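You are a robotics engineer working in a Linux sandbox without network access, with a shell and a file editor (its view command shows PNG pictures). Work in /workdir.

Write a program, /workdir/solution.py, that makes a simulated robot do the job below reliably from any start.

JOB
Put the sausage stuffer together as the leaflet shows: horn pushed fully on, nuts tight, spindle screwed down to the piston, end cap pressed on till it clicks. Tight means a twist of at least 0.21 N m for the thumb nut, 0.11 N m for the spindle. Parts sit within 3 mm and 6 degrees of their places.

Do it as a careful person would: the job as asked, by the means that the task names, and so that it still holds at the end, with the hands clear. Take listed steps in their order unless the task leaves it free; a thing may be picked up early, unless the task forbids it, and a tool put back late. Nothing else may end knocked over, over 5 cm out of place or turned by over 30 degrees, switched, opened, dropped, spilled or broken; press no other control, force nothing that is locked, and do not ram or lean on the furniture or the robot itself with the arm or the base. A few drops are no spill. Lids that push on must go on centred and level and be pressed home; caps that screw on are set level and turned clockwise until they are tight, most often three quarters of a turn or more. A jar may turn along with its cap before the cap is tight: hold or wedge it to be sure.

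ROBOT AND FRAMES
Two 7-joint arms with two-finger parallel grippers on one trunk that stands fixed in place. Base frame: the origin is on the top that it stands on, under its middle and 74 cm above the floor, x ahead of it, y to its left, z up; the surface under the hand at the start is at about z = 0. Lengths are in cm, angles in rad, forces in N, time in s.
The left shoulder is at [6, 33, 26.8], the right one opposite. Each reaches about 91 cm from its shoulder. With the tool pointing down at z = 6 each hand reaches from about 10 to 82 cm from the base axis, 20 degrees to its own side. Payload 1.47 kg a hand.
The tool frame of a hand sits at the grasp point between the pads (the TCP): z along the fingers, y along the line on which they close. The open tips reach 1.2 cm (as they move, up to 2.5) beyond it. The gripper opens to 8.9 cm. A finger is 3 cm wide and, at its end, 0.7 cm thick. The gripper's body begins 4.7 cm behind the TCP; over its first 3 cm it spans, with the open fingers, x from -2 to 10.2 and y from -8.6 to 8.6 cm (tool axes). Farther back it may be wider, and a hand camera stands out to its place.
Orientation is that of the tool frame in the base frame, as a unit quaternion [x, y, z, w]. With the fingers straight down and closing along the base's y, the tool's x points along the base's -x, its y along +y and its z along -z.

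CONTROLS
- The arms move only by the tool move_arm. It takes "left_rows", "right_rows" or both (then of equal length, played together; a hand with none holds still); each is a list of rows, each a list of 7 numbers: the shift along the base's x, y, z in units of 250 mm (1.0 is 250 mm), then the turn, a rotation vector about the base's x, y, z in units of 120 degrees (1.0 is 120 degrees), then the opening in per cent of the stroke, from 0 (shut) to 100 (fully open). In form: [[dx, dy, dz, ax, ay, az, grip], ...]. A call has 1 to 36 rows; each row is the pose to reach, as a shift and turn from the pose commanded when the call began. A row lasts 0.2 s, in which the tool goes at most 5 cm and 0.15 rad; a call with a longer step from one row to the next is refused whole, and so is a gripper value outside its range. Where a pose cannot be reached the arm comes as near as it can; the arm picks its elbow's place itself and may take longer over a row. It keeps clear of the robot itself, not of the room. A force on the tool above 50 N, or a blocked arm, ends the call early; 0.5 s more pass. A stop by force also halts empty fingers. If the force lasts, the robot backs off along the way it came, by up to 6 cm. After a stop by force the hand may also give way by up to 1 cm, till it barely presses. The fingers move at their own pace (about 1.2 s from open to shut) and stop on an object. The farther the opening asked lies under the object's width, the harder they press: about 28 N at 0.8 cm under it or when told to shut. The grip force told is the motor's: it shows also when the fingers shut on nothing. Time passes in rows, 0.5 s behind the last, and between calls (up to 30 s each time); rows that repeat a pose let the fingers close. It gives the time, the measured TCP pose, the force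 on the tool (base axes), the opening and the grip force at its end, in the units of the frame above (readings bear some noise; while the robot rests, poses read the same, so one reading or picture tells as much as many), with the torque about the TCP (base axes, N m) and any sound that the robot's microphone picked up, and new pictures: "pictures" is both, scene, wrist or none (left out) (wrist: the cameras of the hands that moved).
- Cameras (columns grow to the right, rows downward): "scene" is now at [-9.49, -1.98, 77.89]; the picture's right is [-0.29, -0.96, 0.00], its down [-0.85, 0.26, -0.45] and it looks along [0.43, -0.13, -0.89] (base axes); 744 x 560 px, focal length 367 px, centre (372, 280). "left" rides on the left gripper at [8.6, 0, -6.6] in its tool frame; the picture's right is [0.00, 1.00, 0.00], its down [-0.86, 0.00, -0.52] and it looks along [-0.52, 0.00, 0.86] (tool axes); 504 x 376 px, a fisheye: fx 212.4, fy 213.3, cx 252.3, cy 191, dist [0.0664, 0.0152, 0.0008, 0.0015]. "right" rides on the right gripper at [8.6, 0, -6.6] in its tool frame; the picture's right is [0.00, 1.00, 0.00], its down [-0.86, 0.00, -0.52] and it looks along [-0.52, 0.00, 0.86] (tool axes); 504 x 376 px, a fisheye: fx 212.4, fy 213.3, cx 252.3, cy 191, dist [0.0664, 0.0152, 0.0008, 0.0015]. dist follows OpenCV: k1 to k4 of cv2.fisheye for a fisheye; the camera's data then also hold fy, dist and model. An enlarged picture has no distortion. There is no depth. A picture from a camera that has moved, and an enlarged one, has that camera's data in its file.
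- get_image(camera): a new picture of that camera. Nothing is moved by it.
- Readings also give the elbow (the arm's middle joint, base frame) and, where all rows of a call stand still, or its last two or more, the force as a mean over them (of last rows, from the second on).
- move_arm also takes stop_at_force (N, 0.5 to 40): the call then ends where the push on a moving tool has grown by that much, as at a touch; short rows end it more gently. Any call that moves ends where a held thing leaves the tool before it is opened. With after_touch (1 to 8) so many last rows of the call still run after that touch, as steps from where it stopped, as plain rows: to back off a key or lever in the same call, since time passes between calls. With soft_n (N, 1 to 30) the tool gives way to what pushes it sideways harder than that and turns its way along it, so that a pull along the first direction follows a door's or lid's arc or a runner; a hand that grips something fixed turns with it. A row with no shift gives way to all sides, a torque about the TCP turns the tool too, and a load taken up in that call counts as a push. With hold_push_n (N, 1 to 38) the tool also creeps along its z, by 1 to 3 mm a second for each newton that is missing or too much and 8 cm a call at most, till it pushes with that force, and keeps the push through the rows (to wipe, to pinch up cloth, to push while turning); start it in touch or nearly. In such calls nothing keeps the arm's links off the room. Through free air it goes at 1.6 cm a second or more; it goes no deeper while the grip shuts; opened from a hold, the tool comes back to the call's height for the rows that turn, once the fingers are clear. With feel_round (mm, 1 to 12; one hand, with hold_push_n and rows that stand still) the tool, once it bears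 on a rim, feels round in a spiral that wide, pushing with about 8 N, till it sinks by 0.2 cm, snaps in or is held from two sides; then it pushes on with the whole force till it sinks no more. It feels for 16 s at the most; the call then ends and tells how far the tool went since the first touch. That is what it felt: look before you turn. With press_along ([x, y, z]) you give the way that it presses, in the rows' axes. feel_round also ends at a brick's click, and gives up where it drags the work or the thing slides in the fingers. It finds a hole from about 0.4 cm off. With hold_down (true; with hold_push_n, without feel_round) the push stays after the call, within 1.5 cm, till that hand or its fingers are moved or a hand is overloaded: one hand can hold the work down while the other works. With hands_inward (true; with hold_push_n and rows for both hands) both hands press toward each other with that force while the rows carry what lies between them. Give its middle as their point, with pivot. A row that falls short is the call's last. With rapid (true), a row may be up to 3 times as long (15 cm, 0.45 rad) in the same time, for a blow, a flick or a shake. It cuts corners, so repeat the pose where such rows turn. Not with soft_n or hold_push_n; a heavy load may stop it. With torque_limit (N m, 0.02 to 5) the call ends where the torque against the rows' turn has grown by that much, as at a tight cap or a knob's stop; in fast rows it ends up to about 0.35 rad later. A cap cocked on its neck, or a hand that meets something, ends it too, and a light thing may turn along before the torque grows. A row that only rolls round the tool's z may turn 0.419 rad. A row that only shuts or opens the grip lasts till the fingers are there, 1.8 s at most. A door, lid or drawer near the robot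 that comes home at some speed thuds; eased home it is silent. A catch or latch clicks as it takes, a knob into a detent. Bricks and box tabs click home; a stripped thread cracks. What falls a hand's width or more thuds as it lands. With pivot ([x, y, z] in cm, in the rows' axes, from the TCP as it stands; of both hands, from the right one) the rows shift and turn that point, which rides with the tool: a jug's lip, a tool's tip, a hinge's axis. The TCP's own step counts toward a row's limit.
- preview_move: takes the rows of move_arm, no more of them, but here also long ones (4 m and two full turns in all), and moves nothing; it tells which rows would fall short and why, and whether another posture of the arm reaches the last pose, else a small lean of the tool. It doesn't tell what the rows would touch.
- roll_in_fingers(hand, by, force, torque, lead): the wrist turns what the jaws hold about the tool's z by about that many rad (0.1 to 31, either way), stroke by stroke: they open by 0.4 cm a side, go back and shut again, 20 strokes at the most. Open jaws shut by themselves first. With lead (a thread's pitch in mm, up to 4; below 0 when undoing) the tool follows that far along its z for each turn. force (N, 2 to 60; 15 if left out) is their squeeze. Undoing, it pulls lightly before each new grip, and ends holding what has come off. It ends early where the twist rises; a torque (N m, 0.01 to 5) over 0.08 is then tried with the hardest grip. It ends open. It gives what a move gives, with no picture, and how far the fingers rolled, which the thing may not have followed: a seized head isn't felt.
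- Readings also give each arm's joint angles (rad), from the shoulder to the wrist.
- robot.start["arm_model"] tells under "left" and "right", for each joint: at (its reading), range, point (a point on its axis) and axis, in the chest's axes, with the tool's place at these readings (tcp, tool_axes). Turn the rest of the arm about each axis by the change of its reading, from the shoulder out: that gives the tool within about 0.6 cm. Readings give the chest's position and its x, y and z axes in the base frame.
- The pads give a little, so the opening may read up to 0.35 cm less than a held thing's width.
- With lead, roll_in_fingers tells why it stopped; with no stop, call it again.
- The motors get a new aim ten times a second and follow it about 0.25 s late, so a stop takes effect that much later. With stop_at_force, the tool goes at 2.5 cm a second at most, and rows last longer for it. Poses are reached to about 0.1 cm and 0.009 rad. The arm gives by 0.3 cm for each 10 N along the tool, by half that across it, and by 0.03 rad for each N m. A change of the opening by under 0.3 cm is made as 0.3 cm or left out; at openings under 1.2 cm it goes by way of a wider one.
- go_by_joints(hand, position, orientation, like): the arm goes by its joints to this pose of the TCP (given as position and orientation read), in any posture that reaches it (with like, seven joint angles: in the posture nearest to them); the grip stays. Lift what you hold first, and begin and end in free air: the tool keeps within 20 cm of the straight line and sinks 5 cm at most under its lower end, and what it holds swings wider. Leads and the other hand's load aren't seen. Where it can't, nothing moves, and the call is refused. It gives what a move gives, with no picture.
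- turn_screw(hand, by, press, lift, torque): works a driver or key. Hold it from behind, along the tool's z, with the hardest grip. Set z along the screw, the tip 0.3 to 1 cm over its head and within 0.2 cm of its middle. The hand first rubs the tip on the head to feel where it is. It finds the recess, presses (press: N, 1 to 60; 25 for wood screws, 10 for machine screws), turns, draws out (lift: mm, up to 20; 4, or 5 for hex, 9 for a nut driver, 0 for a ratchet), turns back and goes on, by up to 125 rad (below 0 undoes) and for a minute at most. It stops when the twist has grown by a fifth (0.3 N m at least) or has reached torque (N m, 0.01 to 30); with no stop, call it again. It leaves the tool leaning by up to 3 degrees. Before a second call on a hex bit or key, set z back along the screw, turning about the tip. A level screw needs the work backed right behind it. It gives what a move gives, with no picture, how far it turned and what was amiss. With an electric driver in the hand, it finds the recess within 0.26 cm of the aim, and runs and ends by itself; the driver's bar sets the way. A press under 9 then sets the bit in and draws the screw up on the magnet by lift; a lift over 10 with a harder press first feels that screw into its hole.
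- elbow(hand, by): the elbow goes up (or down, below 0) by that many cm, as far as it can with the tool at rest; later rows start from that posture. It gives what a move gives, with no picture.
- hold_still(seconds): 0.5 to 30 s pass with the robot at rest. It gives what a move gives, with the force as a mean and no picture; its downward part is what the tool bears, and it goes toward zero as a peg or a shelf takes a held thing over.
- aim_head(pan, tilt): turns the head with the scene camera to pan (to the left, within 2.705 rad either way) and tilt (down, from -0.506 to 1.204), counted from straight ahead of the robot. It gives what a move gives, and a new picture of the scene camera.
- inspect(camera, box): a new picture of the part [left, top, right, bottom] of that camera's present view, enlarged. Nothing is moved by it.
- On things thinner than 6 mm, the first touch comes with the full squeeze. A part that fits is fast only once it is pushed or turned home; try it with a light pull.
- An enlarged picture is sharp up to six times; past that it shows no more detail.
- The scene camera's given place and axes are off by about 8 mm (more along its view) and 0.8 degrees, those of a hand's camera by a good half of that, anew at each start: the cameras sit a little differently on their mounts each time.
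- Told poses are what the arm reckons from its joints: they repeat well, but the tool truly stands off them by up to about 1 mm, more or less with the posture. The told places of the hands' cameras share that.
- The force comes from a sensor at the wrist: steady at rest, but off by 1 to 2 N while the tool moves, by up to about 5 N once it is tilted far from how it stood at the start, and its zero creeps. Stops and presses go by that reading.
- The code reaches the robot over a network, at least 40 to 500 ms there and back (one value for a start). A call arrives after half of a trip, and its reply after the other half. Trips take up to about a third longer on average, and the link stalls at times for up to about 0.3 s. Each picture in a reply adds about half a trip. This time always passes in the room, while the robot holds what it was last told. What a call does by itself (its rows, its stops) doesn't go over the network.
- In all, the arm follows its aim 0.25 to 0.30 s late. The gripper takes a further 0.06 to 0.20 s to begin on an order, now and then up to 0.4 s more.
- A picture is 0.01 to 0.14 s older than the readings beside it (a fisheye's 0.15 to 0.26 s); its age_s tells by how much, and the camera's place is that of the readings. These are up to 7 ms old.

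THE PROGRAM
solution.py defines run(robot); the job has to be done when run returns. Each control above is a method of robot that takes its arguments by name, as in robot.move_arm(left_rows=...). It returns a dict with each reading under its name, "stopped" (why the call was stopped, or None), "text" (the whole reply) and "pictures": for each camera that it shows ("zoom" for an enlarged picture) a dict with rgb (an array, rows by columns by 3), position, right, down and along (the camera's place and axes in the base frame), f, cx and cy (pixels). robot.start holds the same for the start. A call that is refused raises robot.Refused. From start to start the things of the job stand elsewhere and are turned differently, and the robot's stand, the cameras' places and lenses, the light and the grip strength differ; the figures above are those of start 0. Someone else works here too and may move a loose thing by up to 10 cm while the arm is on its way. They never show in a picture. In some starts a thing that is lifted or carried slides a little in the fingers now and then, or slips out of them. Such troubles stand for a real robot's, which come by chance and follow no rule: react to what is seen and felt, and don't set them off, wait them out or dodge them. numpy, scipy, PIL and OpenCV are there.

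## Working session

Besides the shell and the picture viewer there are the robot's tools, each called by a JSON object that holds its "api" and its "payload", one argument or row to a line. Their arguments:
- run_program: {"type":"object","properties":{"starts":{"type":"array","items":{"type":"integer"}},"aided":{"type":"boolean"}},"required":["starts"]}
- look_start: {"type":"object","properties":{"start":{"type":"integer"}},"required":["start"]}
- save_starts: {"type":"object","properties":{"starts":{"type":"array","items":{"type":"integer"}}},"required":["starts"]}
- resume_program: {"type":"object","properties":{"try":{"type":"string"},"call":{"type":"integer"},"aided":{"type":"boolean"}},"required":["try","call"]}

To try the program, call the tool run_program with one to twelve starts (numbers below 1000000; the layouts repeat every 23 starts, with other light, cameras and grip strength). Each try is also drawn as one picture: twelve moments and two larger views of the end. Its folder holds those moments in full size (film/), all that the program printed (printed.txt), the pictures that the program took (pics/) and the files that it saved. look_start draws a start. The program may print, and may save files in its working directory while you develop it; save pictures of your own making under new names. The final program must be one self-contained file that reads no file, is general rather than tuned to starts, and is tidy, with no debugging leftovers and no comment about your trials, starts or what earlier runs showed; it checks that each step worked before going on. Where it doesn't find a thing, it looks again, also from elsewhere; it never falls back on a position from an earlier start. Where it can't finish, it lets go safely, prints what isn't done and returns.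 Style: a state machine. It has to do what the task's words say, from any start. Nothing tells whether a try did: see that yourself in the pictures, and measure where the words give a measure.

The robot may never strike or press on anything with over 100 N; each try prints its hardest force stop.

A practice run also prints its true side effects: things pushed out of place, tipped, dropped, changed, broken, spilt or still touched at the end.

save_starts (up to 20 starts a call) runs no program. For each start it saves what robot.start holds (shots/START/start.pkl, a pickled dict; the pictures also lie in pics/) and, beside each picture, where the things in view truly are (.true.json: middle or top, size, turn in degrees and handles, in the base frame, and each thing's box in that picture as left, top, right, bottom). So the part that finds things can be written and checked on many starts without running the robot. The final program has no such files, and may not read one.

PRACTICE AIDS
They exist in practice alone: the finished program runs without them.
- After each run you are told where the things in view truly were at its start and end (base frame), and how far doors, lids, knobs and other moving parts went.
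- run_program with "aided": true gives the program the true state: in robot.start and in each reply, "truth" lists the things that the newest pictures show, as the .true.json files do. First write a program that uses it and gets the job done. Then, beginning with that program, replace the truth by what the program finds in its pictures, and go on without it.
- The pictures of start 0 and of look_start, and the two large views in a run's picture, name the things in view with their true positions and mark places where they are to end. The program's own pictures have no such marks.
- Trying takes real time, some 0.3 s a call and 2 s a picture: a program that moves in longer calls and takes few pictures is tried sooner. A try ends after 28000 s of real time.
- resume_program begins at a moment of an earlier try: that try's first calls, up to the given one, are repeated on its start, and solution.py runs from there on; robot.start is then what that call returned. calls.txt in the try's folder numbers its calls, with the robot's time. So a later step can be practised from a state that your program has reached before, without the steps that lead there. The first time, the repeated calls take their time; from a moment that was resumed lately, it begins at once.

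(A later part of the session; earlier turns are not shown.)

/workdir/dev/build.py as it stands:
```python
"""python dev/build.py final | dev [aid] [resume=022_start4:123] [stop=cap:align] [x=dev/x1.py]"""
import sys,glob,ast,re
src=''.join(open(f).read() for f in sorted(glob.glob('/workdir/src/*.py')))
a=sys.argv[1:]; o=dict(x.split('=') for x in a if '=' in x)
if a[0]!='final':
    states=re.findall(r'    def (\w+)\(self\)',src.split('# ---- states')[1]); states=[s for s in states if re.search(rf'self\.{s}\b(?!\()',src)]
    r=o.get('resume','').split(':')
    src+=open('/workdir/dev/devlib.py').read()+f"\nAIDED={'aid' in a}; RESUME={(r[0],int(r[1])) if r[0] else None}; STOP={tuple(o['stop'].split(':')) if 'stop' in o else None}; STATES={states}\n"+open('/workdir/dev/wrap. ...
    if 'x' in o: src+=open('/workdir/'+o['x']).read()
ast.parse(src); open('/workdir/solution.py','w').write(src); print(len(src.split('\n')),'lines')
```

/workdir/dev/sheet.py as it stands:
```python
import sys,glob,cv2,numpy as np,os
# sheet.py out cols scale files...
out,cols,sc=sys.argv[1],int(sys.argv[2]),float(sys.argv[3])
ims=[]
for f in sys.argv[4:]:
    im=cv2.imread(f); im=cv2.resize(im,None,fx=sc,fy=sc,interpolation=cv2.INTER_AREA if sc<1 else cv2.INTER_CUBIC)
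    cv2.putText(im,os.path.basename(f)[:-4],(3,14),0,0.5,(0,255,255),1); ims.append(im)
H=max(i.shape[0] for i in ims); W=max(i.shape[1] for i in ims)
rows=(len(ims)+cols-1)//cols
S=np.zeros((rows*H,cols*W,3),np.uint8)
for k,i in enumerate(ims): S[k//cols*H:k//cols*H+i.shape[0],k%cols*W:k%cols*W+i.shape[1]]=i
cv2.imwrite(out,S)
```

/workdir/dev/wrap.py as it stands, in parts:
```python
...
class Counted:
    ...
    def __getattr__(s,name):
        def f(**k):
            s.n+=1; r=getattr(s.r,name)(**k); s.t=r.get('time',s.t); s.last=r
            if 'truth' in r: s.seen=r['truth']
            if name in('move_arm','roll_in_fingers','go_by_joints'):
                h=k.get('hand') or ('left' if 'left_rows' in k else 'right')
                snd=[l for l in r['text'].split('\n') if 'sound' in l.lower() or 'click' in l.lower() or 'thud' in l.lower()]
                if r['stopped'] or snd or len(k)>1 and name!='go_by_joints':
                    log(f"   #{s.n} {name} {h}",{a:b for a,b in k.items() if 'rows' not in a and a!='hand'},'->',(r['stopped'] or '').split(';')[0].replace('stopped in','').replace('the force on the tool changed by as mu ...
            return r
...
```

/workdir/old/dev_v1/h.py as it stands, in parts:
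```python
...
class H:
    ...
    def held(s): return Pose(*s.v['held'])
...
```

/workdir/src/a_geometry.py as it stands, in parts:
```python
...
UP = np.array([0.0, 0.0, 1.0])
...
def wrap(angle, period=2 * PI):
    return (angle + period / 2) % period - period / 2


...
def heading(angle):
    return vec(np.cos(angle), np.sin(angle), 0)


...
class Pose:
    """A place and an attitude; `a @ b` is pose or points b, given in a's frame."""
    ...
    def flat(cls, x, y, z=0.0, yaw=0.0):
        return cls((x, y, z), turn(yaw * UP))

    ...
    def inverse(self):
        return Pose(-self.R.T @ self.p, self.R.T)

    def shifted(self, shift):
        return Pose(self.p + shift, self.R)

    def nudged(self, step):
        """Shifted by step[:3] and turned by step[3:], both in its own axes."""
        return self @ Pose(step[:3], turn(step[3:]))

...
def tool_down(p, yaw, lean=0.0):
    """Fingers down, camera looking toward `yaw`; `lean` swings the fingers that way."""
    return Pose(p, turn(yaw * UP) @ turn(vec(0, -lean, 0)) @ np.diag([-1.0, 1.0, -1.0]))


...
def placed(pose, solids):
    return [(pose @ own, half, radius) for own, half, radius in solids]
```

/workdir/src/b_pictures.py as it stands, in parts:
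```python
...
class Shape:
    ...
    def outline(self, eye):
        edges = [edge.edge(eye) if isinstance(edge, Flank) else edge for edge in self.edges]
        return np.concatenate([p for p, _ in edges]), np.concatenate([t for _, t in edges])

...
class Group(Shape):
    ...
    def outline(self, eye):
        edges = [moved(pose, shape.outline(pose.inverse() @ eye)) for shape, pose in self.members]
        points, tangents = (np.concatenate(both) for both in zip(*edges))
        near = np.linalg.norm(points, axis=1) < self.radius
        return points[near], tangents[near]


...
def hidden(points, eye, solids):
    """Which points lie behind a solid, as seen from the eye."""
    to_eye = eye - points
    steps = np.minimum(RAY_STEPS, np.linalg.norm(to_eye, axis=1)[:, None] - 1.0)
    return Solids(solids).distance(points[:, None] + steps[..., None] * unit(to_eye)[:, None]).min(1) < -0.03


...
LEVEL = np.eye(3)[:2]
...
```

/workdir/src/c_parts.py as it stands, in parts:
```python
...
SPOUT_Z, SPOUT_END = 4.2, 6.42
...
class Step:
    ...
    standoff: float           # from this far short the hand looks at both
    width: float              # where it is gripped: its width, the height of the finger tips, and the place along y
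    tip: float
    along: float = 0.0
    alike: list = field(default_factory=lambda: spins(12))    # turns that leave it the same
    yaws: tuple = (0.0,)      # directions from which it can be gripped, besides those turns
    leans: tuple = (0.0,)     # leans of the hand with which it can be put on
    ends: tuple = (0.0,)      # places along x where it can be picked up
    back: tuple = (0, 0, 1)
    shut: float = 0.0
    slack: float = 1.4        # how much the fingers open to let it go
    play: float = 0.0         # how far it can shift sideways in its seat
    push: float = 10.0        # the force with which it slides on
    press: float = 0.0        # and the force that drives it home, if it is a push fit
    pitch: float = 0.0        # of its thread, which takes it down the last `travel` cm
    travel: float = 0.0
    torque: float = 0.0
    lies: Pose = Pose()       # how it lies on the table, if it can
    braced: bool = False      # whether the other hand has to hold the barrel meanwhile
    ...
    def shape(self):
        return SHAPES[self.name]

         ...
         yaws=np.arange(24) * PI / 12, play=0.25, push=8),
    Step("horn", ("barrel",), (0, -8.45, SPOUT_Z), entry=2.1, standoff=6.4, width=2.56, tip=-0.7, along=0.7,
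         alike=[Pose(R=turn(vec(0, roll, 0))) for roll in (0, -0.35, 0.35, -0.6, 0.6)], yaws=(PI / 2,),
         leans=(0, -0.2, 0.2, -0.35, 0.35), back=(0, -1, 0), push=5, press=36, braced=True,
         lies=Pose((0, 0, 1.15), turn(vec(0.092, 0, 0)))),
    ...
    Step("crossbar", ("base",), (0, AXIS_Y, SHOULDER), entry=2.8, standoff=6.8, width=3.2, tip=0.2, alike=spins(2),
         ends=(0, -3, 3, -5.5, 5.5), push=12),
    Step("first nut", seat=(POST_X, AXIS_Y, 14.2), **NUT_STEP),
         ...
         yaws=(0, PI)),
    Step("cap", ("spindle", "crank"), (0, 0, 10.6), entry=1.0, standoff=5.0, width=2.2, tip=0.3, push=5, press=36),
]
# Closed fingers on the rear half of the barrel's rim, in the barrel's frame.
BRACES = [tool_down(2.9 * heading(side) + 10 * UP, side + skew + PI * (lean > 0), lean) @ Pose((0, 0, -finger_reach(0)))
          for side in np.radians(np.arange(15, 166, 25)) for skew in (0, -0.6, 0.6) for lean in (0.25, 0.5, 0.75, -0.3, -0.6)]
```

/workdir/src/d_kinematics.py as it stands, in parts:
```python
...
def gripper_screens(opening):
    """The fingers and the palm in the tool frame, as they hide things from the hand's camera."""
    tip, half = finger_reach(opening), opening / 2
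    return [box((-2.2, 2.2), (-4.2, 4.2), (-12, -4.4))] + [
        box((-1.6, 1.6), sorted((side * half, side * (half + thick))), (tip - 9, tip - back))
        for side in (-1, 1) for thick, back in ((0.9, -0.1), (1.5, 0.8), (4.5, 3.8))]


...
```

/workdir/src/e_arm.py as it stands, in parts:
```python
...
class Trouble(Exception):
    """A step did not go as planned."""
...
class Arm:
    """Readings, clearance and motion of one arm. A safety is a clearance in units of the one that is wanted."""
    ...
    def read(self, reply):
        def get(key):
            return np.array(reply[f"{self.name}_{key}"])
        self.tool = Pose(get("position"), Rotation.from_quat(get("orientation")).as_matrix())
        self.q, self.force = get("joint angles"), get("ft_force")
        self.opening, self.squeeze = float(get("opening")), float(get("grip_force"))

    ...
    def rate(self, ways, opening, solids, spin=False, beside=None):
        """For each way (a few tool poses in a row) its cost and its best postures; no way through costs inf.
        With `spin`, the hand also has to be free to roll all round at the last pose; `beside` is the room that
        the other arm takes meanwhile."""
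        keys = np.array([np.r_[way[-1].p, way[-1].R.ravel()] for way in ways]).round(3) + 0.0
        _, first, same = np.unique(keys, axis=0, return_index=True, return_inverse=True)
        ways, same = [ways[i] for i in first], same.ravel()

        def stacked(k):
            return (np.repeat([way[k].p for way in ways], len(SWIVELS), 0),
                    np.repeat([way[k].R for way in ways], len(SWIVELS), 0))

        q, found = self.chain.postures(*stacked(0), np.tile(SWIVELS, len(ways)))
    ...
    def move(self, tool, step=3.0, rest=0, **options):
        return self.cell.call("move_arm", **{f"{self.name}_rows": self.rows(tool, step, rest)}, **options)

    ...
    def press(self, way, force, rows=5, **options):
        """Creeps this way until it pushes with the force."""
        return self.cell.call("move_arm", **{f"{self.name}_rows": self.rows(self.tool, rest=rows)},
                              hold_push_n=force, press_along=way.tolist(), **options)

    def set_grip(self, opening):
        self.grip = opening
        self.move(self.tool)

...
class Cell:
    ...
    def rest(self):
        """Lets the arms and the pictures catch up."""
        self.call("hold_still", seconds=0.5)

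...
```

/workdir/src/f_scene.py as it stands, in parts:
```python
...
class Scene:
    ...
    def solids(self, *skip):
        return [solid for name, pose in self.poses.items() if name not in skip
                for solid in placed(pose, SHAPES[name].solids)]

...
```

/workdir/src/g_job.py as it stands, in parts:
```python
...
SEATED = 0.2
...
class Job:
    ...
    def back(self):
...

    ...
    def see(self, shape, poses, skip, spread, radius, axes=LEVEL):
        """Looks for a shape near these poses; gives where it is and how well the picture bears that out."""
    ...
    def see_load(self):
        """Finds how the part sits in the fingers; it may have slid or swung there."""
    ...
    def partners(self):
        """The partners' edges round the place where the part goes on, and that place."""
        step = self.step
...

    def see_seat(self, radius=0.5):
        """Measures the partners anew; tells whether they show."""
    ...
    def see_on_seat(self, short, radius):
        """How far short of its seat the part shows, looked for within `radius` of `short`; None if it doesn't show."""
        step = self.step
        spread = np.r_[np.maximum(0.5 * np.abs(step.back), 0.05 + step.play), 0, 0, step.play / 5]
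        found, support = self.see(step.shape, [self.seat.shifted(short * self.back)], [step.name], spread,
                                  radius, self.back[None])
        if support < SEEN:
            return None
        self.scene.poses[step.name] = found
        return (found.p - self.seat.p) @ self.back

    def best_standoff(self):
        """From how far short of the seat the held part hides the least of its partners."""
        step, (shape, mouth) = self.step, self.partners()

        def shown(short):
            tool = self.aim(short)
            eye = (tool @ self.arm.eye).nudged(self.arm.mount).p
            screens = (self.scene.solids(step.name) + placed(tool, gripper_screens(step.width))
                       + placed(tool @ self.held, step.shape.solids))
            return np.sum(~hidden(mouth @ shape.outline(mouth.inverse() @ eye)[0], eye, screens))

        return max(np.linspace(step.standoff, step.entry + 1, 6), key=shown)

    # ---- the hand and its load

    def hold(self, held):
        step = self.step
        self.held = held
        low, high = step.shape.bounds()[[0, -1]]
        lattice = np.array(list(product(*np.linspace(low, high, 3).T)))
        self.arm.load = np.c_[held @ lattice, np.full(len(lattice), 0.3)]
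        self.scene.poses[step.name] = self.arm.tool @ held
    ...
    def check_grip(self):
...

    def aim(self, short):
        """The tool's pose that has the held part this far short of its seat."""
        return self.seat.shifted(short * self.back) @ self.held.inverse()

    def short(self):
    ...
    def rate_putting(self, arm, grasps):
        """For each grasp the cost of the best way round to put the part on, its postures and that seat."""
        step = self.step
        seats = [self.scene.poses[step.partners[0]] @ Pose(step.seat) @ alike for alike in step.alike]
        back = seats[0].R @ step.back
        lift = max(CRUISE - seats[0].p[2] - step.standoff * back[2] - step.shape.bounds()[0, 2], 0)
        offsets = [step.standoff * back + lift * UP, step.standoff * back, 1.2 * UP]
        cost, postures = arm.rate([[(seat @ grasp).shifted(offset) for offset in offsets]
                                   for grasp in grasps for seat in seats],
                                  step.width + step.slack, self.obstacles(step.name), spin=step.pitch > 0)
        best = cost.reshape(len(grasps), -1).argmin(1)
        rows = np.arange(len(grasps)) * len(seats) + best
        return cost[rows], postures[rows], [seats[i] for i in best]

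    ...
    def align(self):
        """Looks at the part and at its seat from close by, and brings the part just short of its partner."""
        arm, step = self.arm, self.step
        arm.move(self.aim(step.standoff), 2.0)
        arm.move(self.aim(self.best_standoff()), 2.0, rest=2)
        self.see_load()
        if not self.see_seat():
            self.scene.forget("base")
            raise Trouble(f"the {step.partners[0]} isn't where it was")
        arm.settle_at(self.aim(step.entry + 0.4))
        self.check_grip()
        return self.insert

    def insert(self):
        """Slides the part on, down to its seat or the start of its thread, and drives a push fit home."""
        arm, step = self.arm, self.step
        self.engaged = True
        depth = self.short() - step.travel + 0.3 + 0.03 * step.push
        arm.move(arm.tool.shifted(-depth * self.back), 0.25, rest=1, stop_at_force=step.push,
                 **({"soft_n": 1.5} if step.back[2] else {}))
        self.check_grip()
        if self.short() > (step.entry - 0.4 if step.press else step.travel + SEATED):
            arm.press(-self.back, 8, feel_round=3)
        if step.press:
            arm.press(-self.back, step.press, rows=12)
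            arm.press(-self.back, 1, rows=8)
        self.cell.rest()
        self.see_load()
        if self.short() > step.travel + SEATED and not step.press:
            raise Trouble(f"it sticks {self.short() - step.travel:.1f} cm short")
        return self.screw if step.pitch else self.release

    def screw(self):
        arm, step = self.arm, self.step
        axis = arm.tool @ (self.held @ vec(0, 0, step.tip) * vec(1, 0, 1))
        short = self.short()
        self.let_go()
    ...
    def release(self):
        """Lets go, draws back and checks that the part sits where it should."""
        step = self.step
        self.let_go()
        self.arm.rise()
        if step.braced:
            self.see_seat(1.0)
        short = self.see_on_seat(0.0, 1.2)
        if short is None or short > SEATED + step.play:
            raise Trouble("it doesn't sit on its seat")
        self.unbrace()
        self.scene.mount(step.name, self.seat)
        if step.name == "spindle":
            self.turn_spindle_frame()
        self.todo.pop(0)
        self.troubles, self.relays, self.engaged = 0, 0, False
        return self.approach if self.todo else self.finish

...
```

View /workdir/pics/s.png

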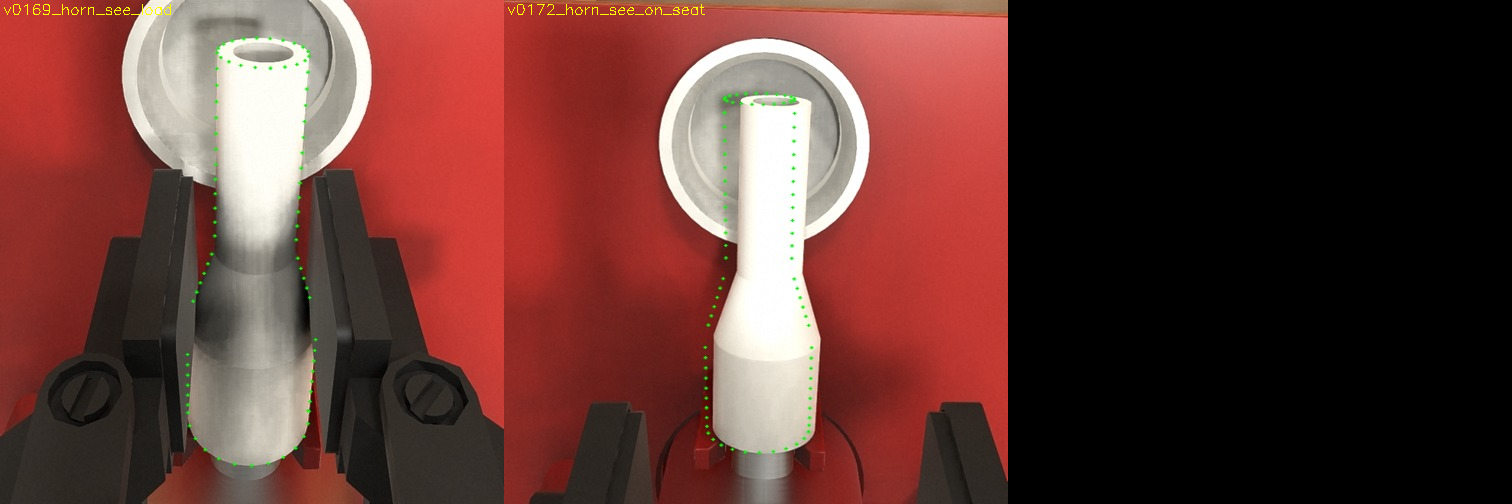

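```bash
cd /workdir
cat > dev/ed.py <<'EOF'
def sub(f,a,b):
    f='/workdir/'+f; s=open(f).read(); assert s.count(a)==1,(f,a,s.count(a)); open(f,'w').write(s.replace(a,b,1))
def between(f,a,b,new):
    f='/workdir/'+f; s=open(f).read(); i=s.index(a); j=s.index(b,i) if b else len(s); open(f,'w').write(s[:i]+new+s[j:])
A,B,C,D,E,F,G=['src/'+x for x in 'a_geometry.py b_pictures.py c_parts.py d_kinematics.py e_arm.py f_scene.py g_job.py'.split()]
EOF
python - <<'EOF'
exec(open('/workdir/dev/ed.py').read())
sub(E,"""    def set_grip(self, opening):""","""    def drive(self, way, force, depth):
        \"\"\"Pushes this way in small steps that give way to the sides, up to a force or a depth, and eases off again.
        Gives the force reached and the sounds heard.\"\"\"
        start, unloaded, asked, told = self.tool.p, self.force, np.zeros(3), ""
        for _ in range(70):
            push = (unloaded - self.force) @ way
            aside = self.force - unloaded + push * way
            if push > force or (self.tool.p - start) @ way > depth:
                break
            step = 0.12 * way * (np.linalg.norm(aside) < 4) + 0.015 * aside
            told += self.move(self.tool.shifted(step), rest=1)["text"]
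            asked += step
        self.move(self.tool.shifted(self.tool.p - start - asked), 0.4, rest=1)
        return push, told

    def set_grip(self, opening):""")
sub(C,"(0, -8.45, SPOUT_Z), entry=2.1, standoff=6.4,","(0, -8.2, SPOUT_Z), entry=2.3, standoff=6.6,")
sub(C,"back=(0, -1, 0), push=5, press=36, braced=True,","back=(0, -1, 0), play=0.25, press=36, braced=True,")
sub(C,"tip=0.3, push=5, press=36),","tip=0.3, press=36),")
sub(C,"ends=(0, -3, 3, -5.5, 5.5), push=12),","ends=(0, -3, 3, -5.5, 5.5), aside=6.0, push=12),")
sub(C,"    back: tuple = (0, 0, 1)\n","    back: tuple = (0, 0, 1)\n    aside: float = 0.0        # how far along y it is held aside for the look at its partner\n")
sub(C,"tool_down(2.9 * heading(side) + 10 * UP,","tool_down(2.6 * heading(side) + 10.1 * UP,")
sub(G,"""        found, support = self.see(step.shape, [self.seat.shifted(short * self.back)], [step.name], spread,
                                  radius, self.back[None])
""","""        poses = [self.seat.shifted(short * self.back) @ Pose.flat(0, 0, 0, yaw) for yaw in {0, step.play / 7, -step.play / 7}]
        found, support = self.see(step.shape, poses, [step.name], spread, radius, UP[None] if step.back[2] else LEVEL)
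""")
between(G,"    def best_standoff(self):","    # ---- the hand and its load",'''    def viewpoint(self):
        """The tool's pose near the seat in which the held part hides the least of its partners."""
        step, (shape, mouth) = self.step, self.partners()

        def shown(tool):
            eye = (tool @ self.arm.eye).nudged(self.arm.mount).p
            screens = (self.scene.solids(step.name) + placed(tool, gripper_screens(step.width))
                       + placed(tool @ self.held, step.shape.solids))
            return np.sum(~hidden(mouth @ shape.outline(mouth.inverse() @ eye)[0], eye, screens))

        return max((self.aim(short, step.aside) for short in np.linspace(step.standoff, step.entry + 1, 6)), key=shown)

''')
sub(G,"""    def aim(self, short):
        \"\"\"The tool's pose that has the held part this far short of its seat.\"\"\"
        return self.seat.shifted(short * self.back) @ self.held.inverse()""","""    def aim(self, short, aside=0.0):
        \"\"\"The tool's pose that has the held part this far short of its seat.\"\"\"
        return self.seat.shifted(short * self.back) @ Pose((0, aside, 0)) @ self.held.inverse()""")
sub(G,"""        offsets = [step.standoff * back + lift * UP, step.standoff * back, 1.2 * UP]
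        cost, postures = arm.rate([[(seat @ grasp).shifted(offset) for offset in offsets]
""","""        stages = (step.aside, step.standoff * back + lift * UP), (step.aside, step.standoff * back), (0, 1.2 * UP)
        cost, postures = arm.rate([[(seat @ Pose((0, aside, 0)) @ grasp).shifted(shift) for aside, shift in stages]
""")
sub(G,"""        arm.move(self.aim(step.standoff), 2.0)
        arm.move(self.aim(self.best_standoff()), 2.0, rest=2)
""","""        arm.move(self.aim(step.standoff, step.aside), 2.0)
        arm.move(self.viewpoint(), 2.0, rest=2)
""")
between(G,"        depth = self.short() - step.travel + 0.3","        return self.screw if step.pitch",'''        if step.press:
            print(arm.drive(-self.back, step.press, self.short() + 0.8)[0])
        else:
            depth = self.short() - step.travel + 0.3 + 0.03 * step.push
            arm.move(arm.tool.shifted(-depth * self.back), 0.25, rest=1, stop_at_force=step.push, soft_n=1.5)
            self.check_grip()
            if self.short() > step.travel + SEATED:
                arm.press(-self.back, 8, feel_round=3)
        self.cell.rest()
        self.see_load()
        if self.short() > step.travel + SEATED:
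            raise Trouble(f"it sticks {self.short() - step.travel:.1f} cm short")
''')
sub(G,"""        if step.braced:
            self.see_seat(1.0)
""","")
sub(E,"keys = np.array([np.r_[way[-1].p, way[-1].R.ravel()] for way in ways])","keys = np.array([np.r_[way[0].p, way[-1].p, way[-1].R.ravel()] for way in ways])")
sub('dev/wrap.py',"if r['stopped'] or snd or len(k)>1 and name!='go_by_joints':","if r['stopped'] or snd or len(k)>1 and name!='go_by_joints' or sys._getframe(3).f_code.co_name=='drive':")
sub('dev/wrap.py',"{a:b for a,b in k.items() if 'rows' not in a and a!='hand'}","' '.join(f'{a}={np.round(b,2)}' for a,b in k.items() if 'rows' not in a and a!='hand')")
EOF
grep -n "crossbar" runs/024_start4/log.txt | head -5; python dev/build.py dev aid resume=024_start4:184
```

```text
81:#172 t=248 real=266 crossbar approach left
83:#179 t=257 real=273 crossbar take right
87:#184 t=270 real=284 crossbar carry right
88:#186 t=274 real=291 crossbar align right
92:#190 t=277 real=296 crossbar recover right
1621 lines
```

{"api": "resume_program", "payload": {
  "try": "024_start4",
  "call": 184,
  "aided": true
}}

```text
start 4: the program ran to its end; ended at 403 s after 94 calls; force stops 0; side effects: none; picture: runs/026_start4/film.png
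truly, at the start (base frame, cm): stuffer base middle [29.3, 4.2, 7.9], turned -93.0 degrees; drip dish middle [39.4, -23.7, 1.1], turned 152.0 degrees; stuffer barrel middle [27.7, -15.0, 5.0], turned -8.0 degrees; stuffing horn middle [34.4, 27.5, 2.7], turned -79.0 degrees; piston middle [17.9, -11.7, 2.1], turned -125.0 degrees; crossbar middle [36.3, -41.8, 0.6], turned -88.0 degrees; spacer ring middle [44.4, 37.6, 0.4], turned 20.0 degrees; crank middle [49.8, 28.9, 2.2], turned -176.0 degrees; thumb nut middle [20.6, -27.3, 0.7], turned 122.0 degrees; thumb nut middle [41.6, -9.2, 0.7], turned 101.0 degrees; spindle middle [35.6, 21.1, 6.6], turned -79.0 degrees; end cap middle [15.7, 29.2, 0.9], turned 4.0 degrees; leaflet middle [57.7, -7.5, 13.3], turned -94.0 degrees; parts rest middle [34.9, 24.5, 1.6], turned -79.0 degrees
truly, at the end (base frame, cm): stuffer base middle [29.3, 4.2, 7.9], turned -93.0 degrees; drip dish middle [23.0, 4.5, 2.1], turned -153.0 degrees; stuffer barrel middle [32.2, 4.1, 6.0], turned -94.0 degrees; stuffing horn middle [25.7, 4.5, 5.2], turned -93.0 degrees; piston middle [33.9, 3.9, 9.9], turned -124.0 degrees; crossbar middle [33.9, 4.1, 13.6], turned -93.0 degrees; spacer ring middle [44.4, 37.6, 0.4], turned 20.0 degrees; crank middle [49.8, 28.9, 2.2], turned -176.0 degrees; thumb nut middle [20.6, -27.3, 0.7], turned 122.0 degrees; thumb nut middle [41.6, -9.2, 0.7], turned 101.0 degrees; spindle middle [35.6, 21.1, 6.6], turned -79.0 degrees; end cap middle [15.7, 29.2, 0.9], turned 4.0 degrees
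first nut: it isn't where it was
first nut: it isn't where it was
first nut: it isn't where it was
first nut: it isn't where it was
first nut: the left arm finds no clear route
first nut: the left arm finds no clear route
Not done: first nut, second nut, spindle, ring, crank, cap
calls 278 t 402.6 real 162
```

```bash
cd /workdir; cat runs/026_start4/log.txt | cut -c1-230 | head -60; python dev/sheet.py pics/s.png 5 0.7 $(ls runs/026_start4/v* | head -15)
```

```text
#184 t=0 real=0 crossbar carry right
#186 t=274 real=8 crossbar align right
   #189 see_load sup 0.71 d [-0.02  0.06  0.08] [ 0.  -0.1  0.8] at [39.8   3.65 20.31] 112.1
   #190 see_seat sup 0.99 d [-0.03 -0.05 -0.01] [0.  0.  0.3] at [33.77  4.   15.8 ] -93.2
#193 t=282 real=19 crossbar insert right
   #194 move_arm right stop_at_force=12 soft_n=1.5 ->  row 17 (right hand): force [33.88  4.   15.63] F [-0.1, 0.3, -0.1] M [0.0, -0.02, 0.01] open 3.2 28.0
   #196 see_load sup 0.65 d [-0.04  0.02  0.01] [-0.  -0.  -0.1] at [33.87  4.04 13.56] 89.3
#196 t=287 real=31 crossbar release right
   #199 see_on_seat sup 0.74 d [0.04 0.08 0.02] [0. 0. 0.] at [33.84  3.95 13.01] -93.2
#199 t=290 real=36 first nut approach right
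   #206 see_lying sup 0.58 d [0.01 0.08 0.  ] [0. 0. 0.] at [ 20.46 -27.35   0.  ] 122.0
#206 t=302 real=45 first nut take left
   #207 move_arm left stop_at_force=8 ->  [ 20.36 -27.43   6.28] F [-0.3, -0.2, -0.2] M [0.03, -0.03, -0.01] open 4.97 0.1
   #208 see_lying sup 0.49 d [0.01 0.01 0.  ] [0. 0. 0.] at [ 20.44 -27.34   0.  ] 122.0
   TROUBLE it isn't where it was
#208 t=308 real=49 first nut recover left
#209 t=309 real=51 first nut approach left
#209 t=309 real=51 first nut survey left
#219 t=318 real=66 first nut approach left
   #224 see_lying sup 0.56 d [0.03 0.14 0.  ] [0. 0. 0.] at [ 20.46 -27.35   0.  ] 122.0
#224 t=326 real=71 first nut take left
   #225 move_arm left stop_at_force=8 ->  [ 20.47 -27.37   6.24] F [-0.1, 0.0, -0.3] M [0.01, -0.02, 0.01] open 4.97 0.0
   #226 see_lying sup 0.49 d [0.01 0.05 0.  ] [0. 0. 0.] at [ 20.42 -27.37   0.  ] 122.0
   TROUBLE it isn't where it was
#226 t=332 real=75 first nut recover left
#227 t=334 real=76 first nut approach left
#227 t=334 real=76 first nut survey left
#237 t=343 real=91 first nut approach left
   #242 see_lying sup 0.56 d [0.06 0.16 0.  ] [0. 0. 0.] at [ 20.44 -27.34   0.  ] 122.0
#242 t=351 real=97 first nut take left
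   #243 move_arm left stop_at_force=8 ->  [ 20.44 -27.3    6.25] F [0.1, -0.2, -0.3] M [0.04, 0.02, -0.01] open 4.97 0.0
   #244 see_lying sup 0.45 d [-0.   -0.01  0.  ] [0. 0. 0.] at [ 20.45 -27.33   0.  ] 122.0
   TROUBLE it isn't where it was
#244 t=356 real=101 first nut recover left
#245 t=358 real=103 first nut approach left
#245 t=358 real=103 first nut survey left
#255 t=367 real=119 first nut approach left
   #260 see_lying sup 0.57 d [0.05 0.17 0.  ] [0. 0. 0.] at [ 20.43 -27.35   0.  ] 122.0
#260 t=374 real=125 first nut take left
   #261 move_arm left stop_at_force=8 ->  [ 20.47 -27.33   6.22] F [0.0, 0.0, -0.3] M [0.0, -0.01, 0.0] open 4.97 0.1
   #262 see_lying sup 0.46 d [-0.03 -0.02  0.  ] [0. 0. 0.] at [ 20.46 -27.36   0.  ] 122.0
   TROUBLE it isn't where it was
#262 t=380 real=129 first nut recover left
#263 t=381 real=130 first nut approach left
#263 t=381 real=130 first nut survey left
#275 t=393 real=149 first nut approach left
   TROUBLE the left arm finds no clear route
#276 t=397 real=154 first nut recover left
#277 t=402 real=157 first nut approach left
   TROUBLE the left arm finds no clear route
#278 t=403 real=162 first nut give_up left
```

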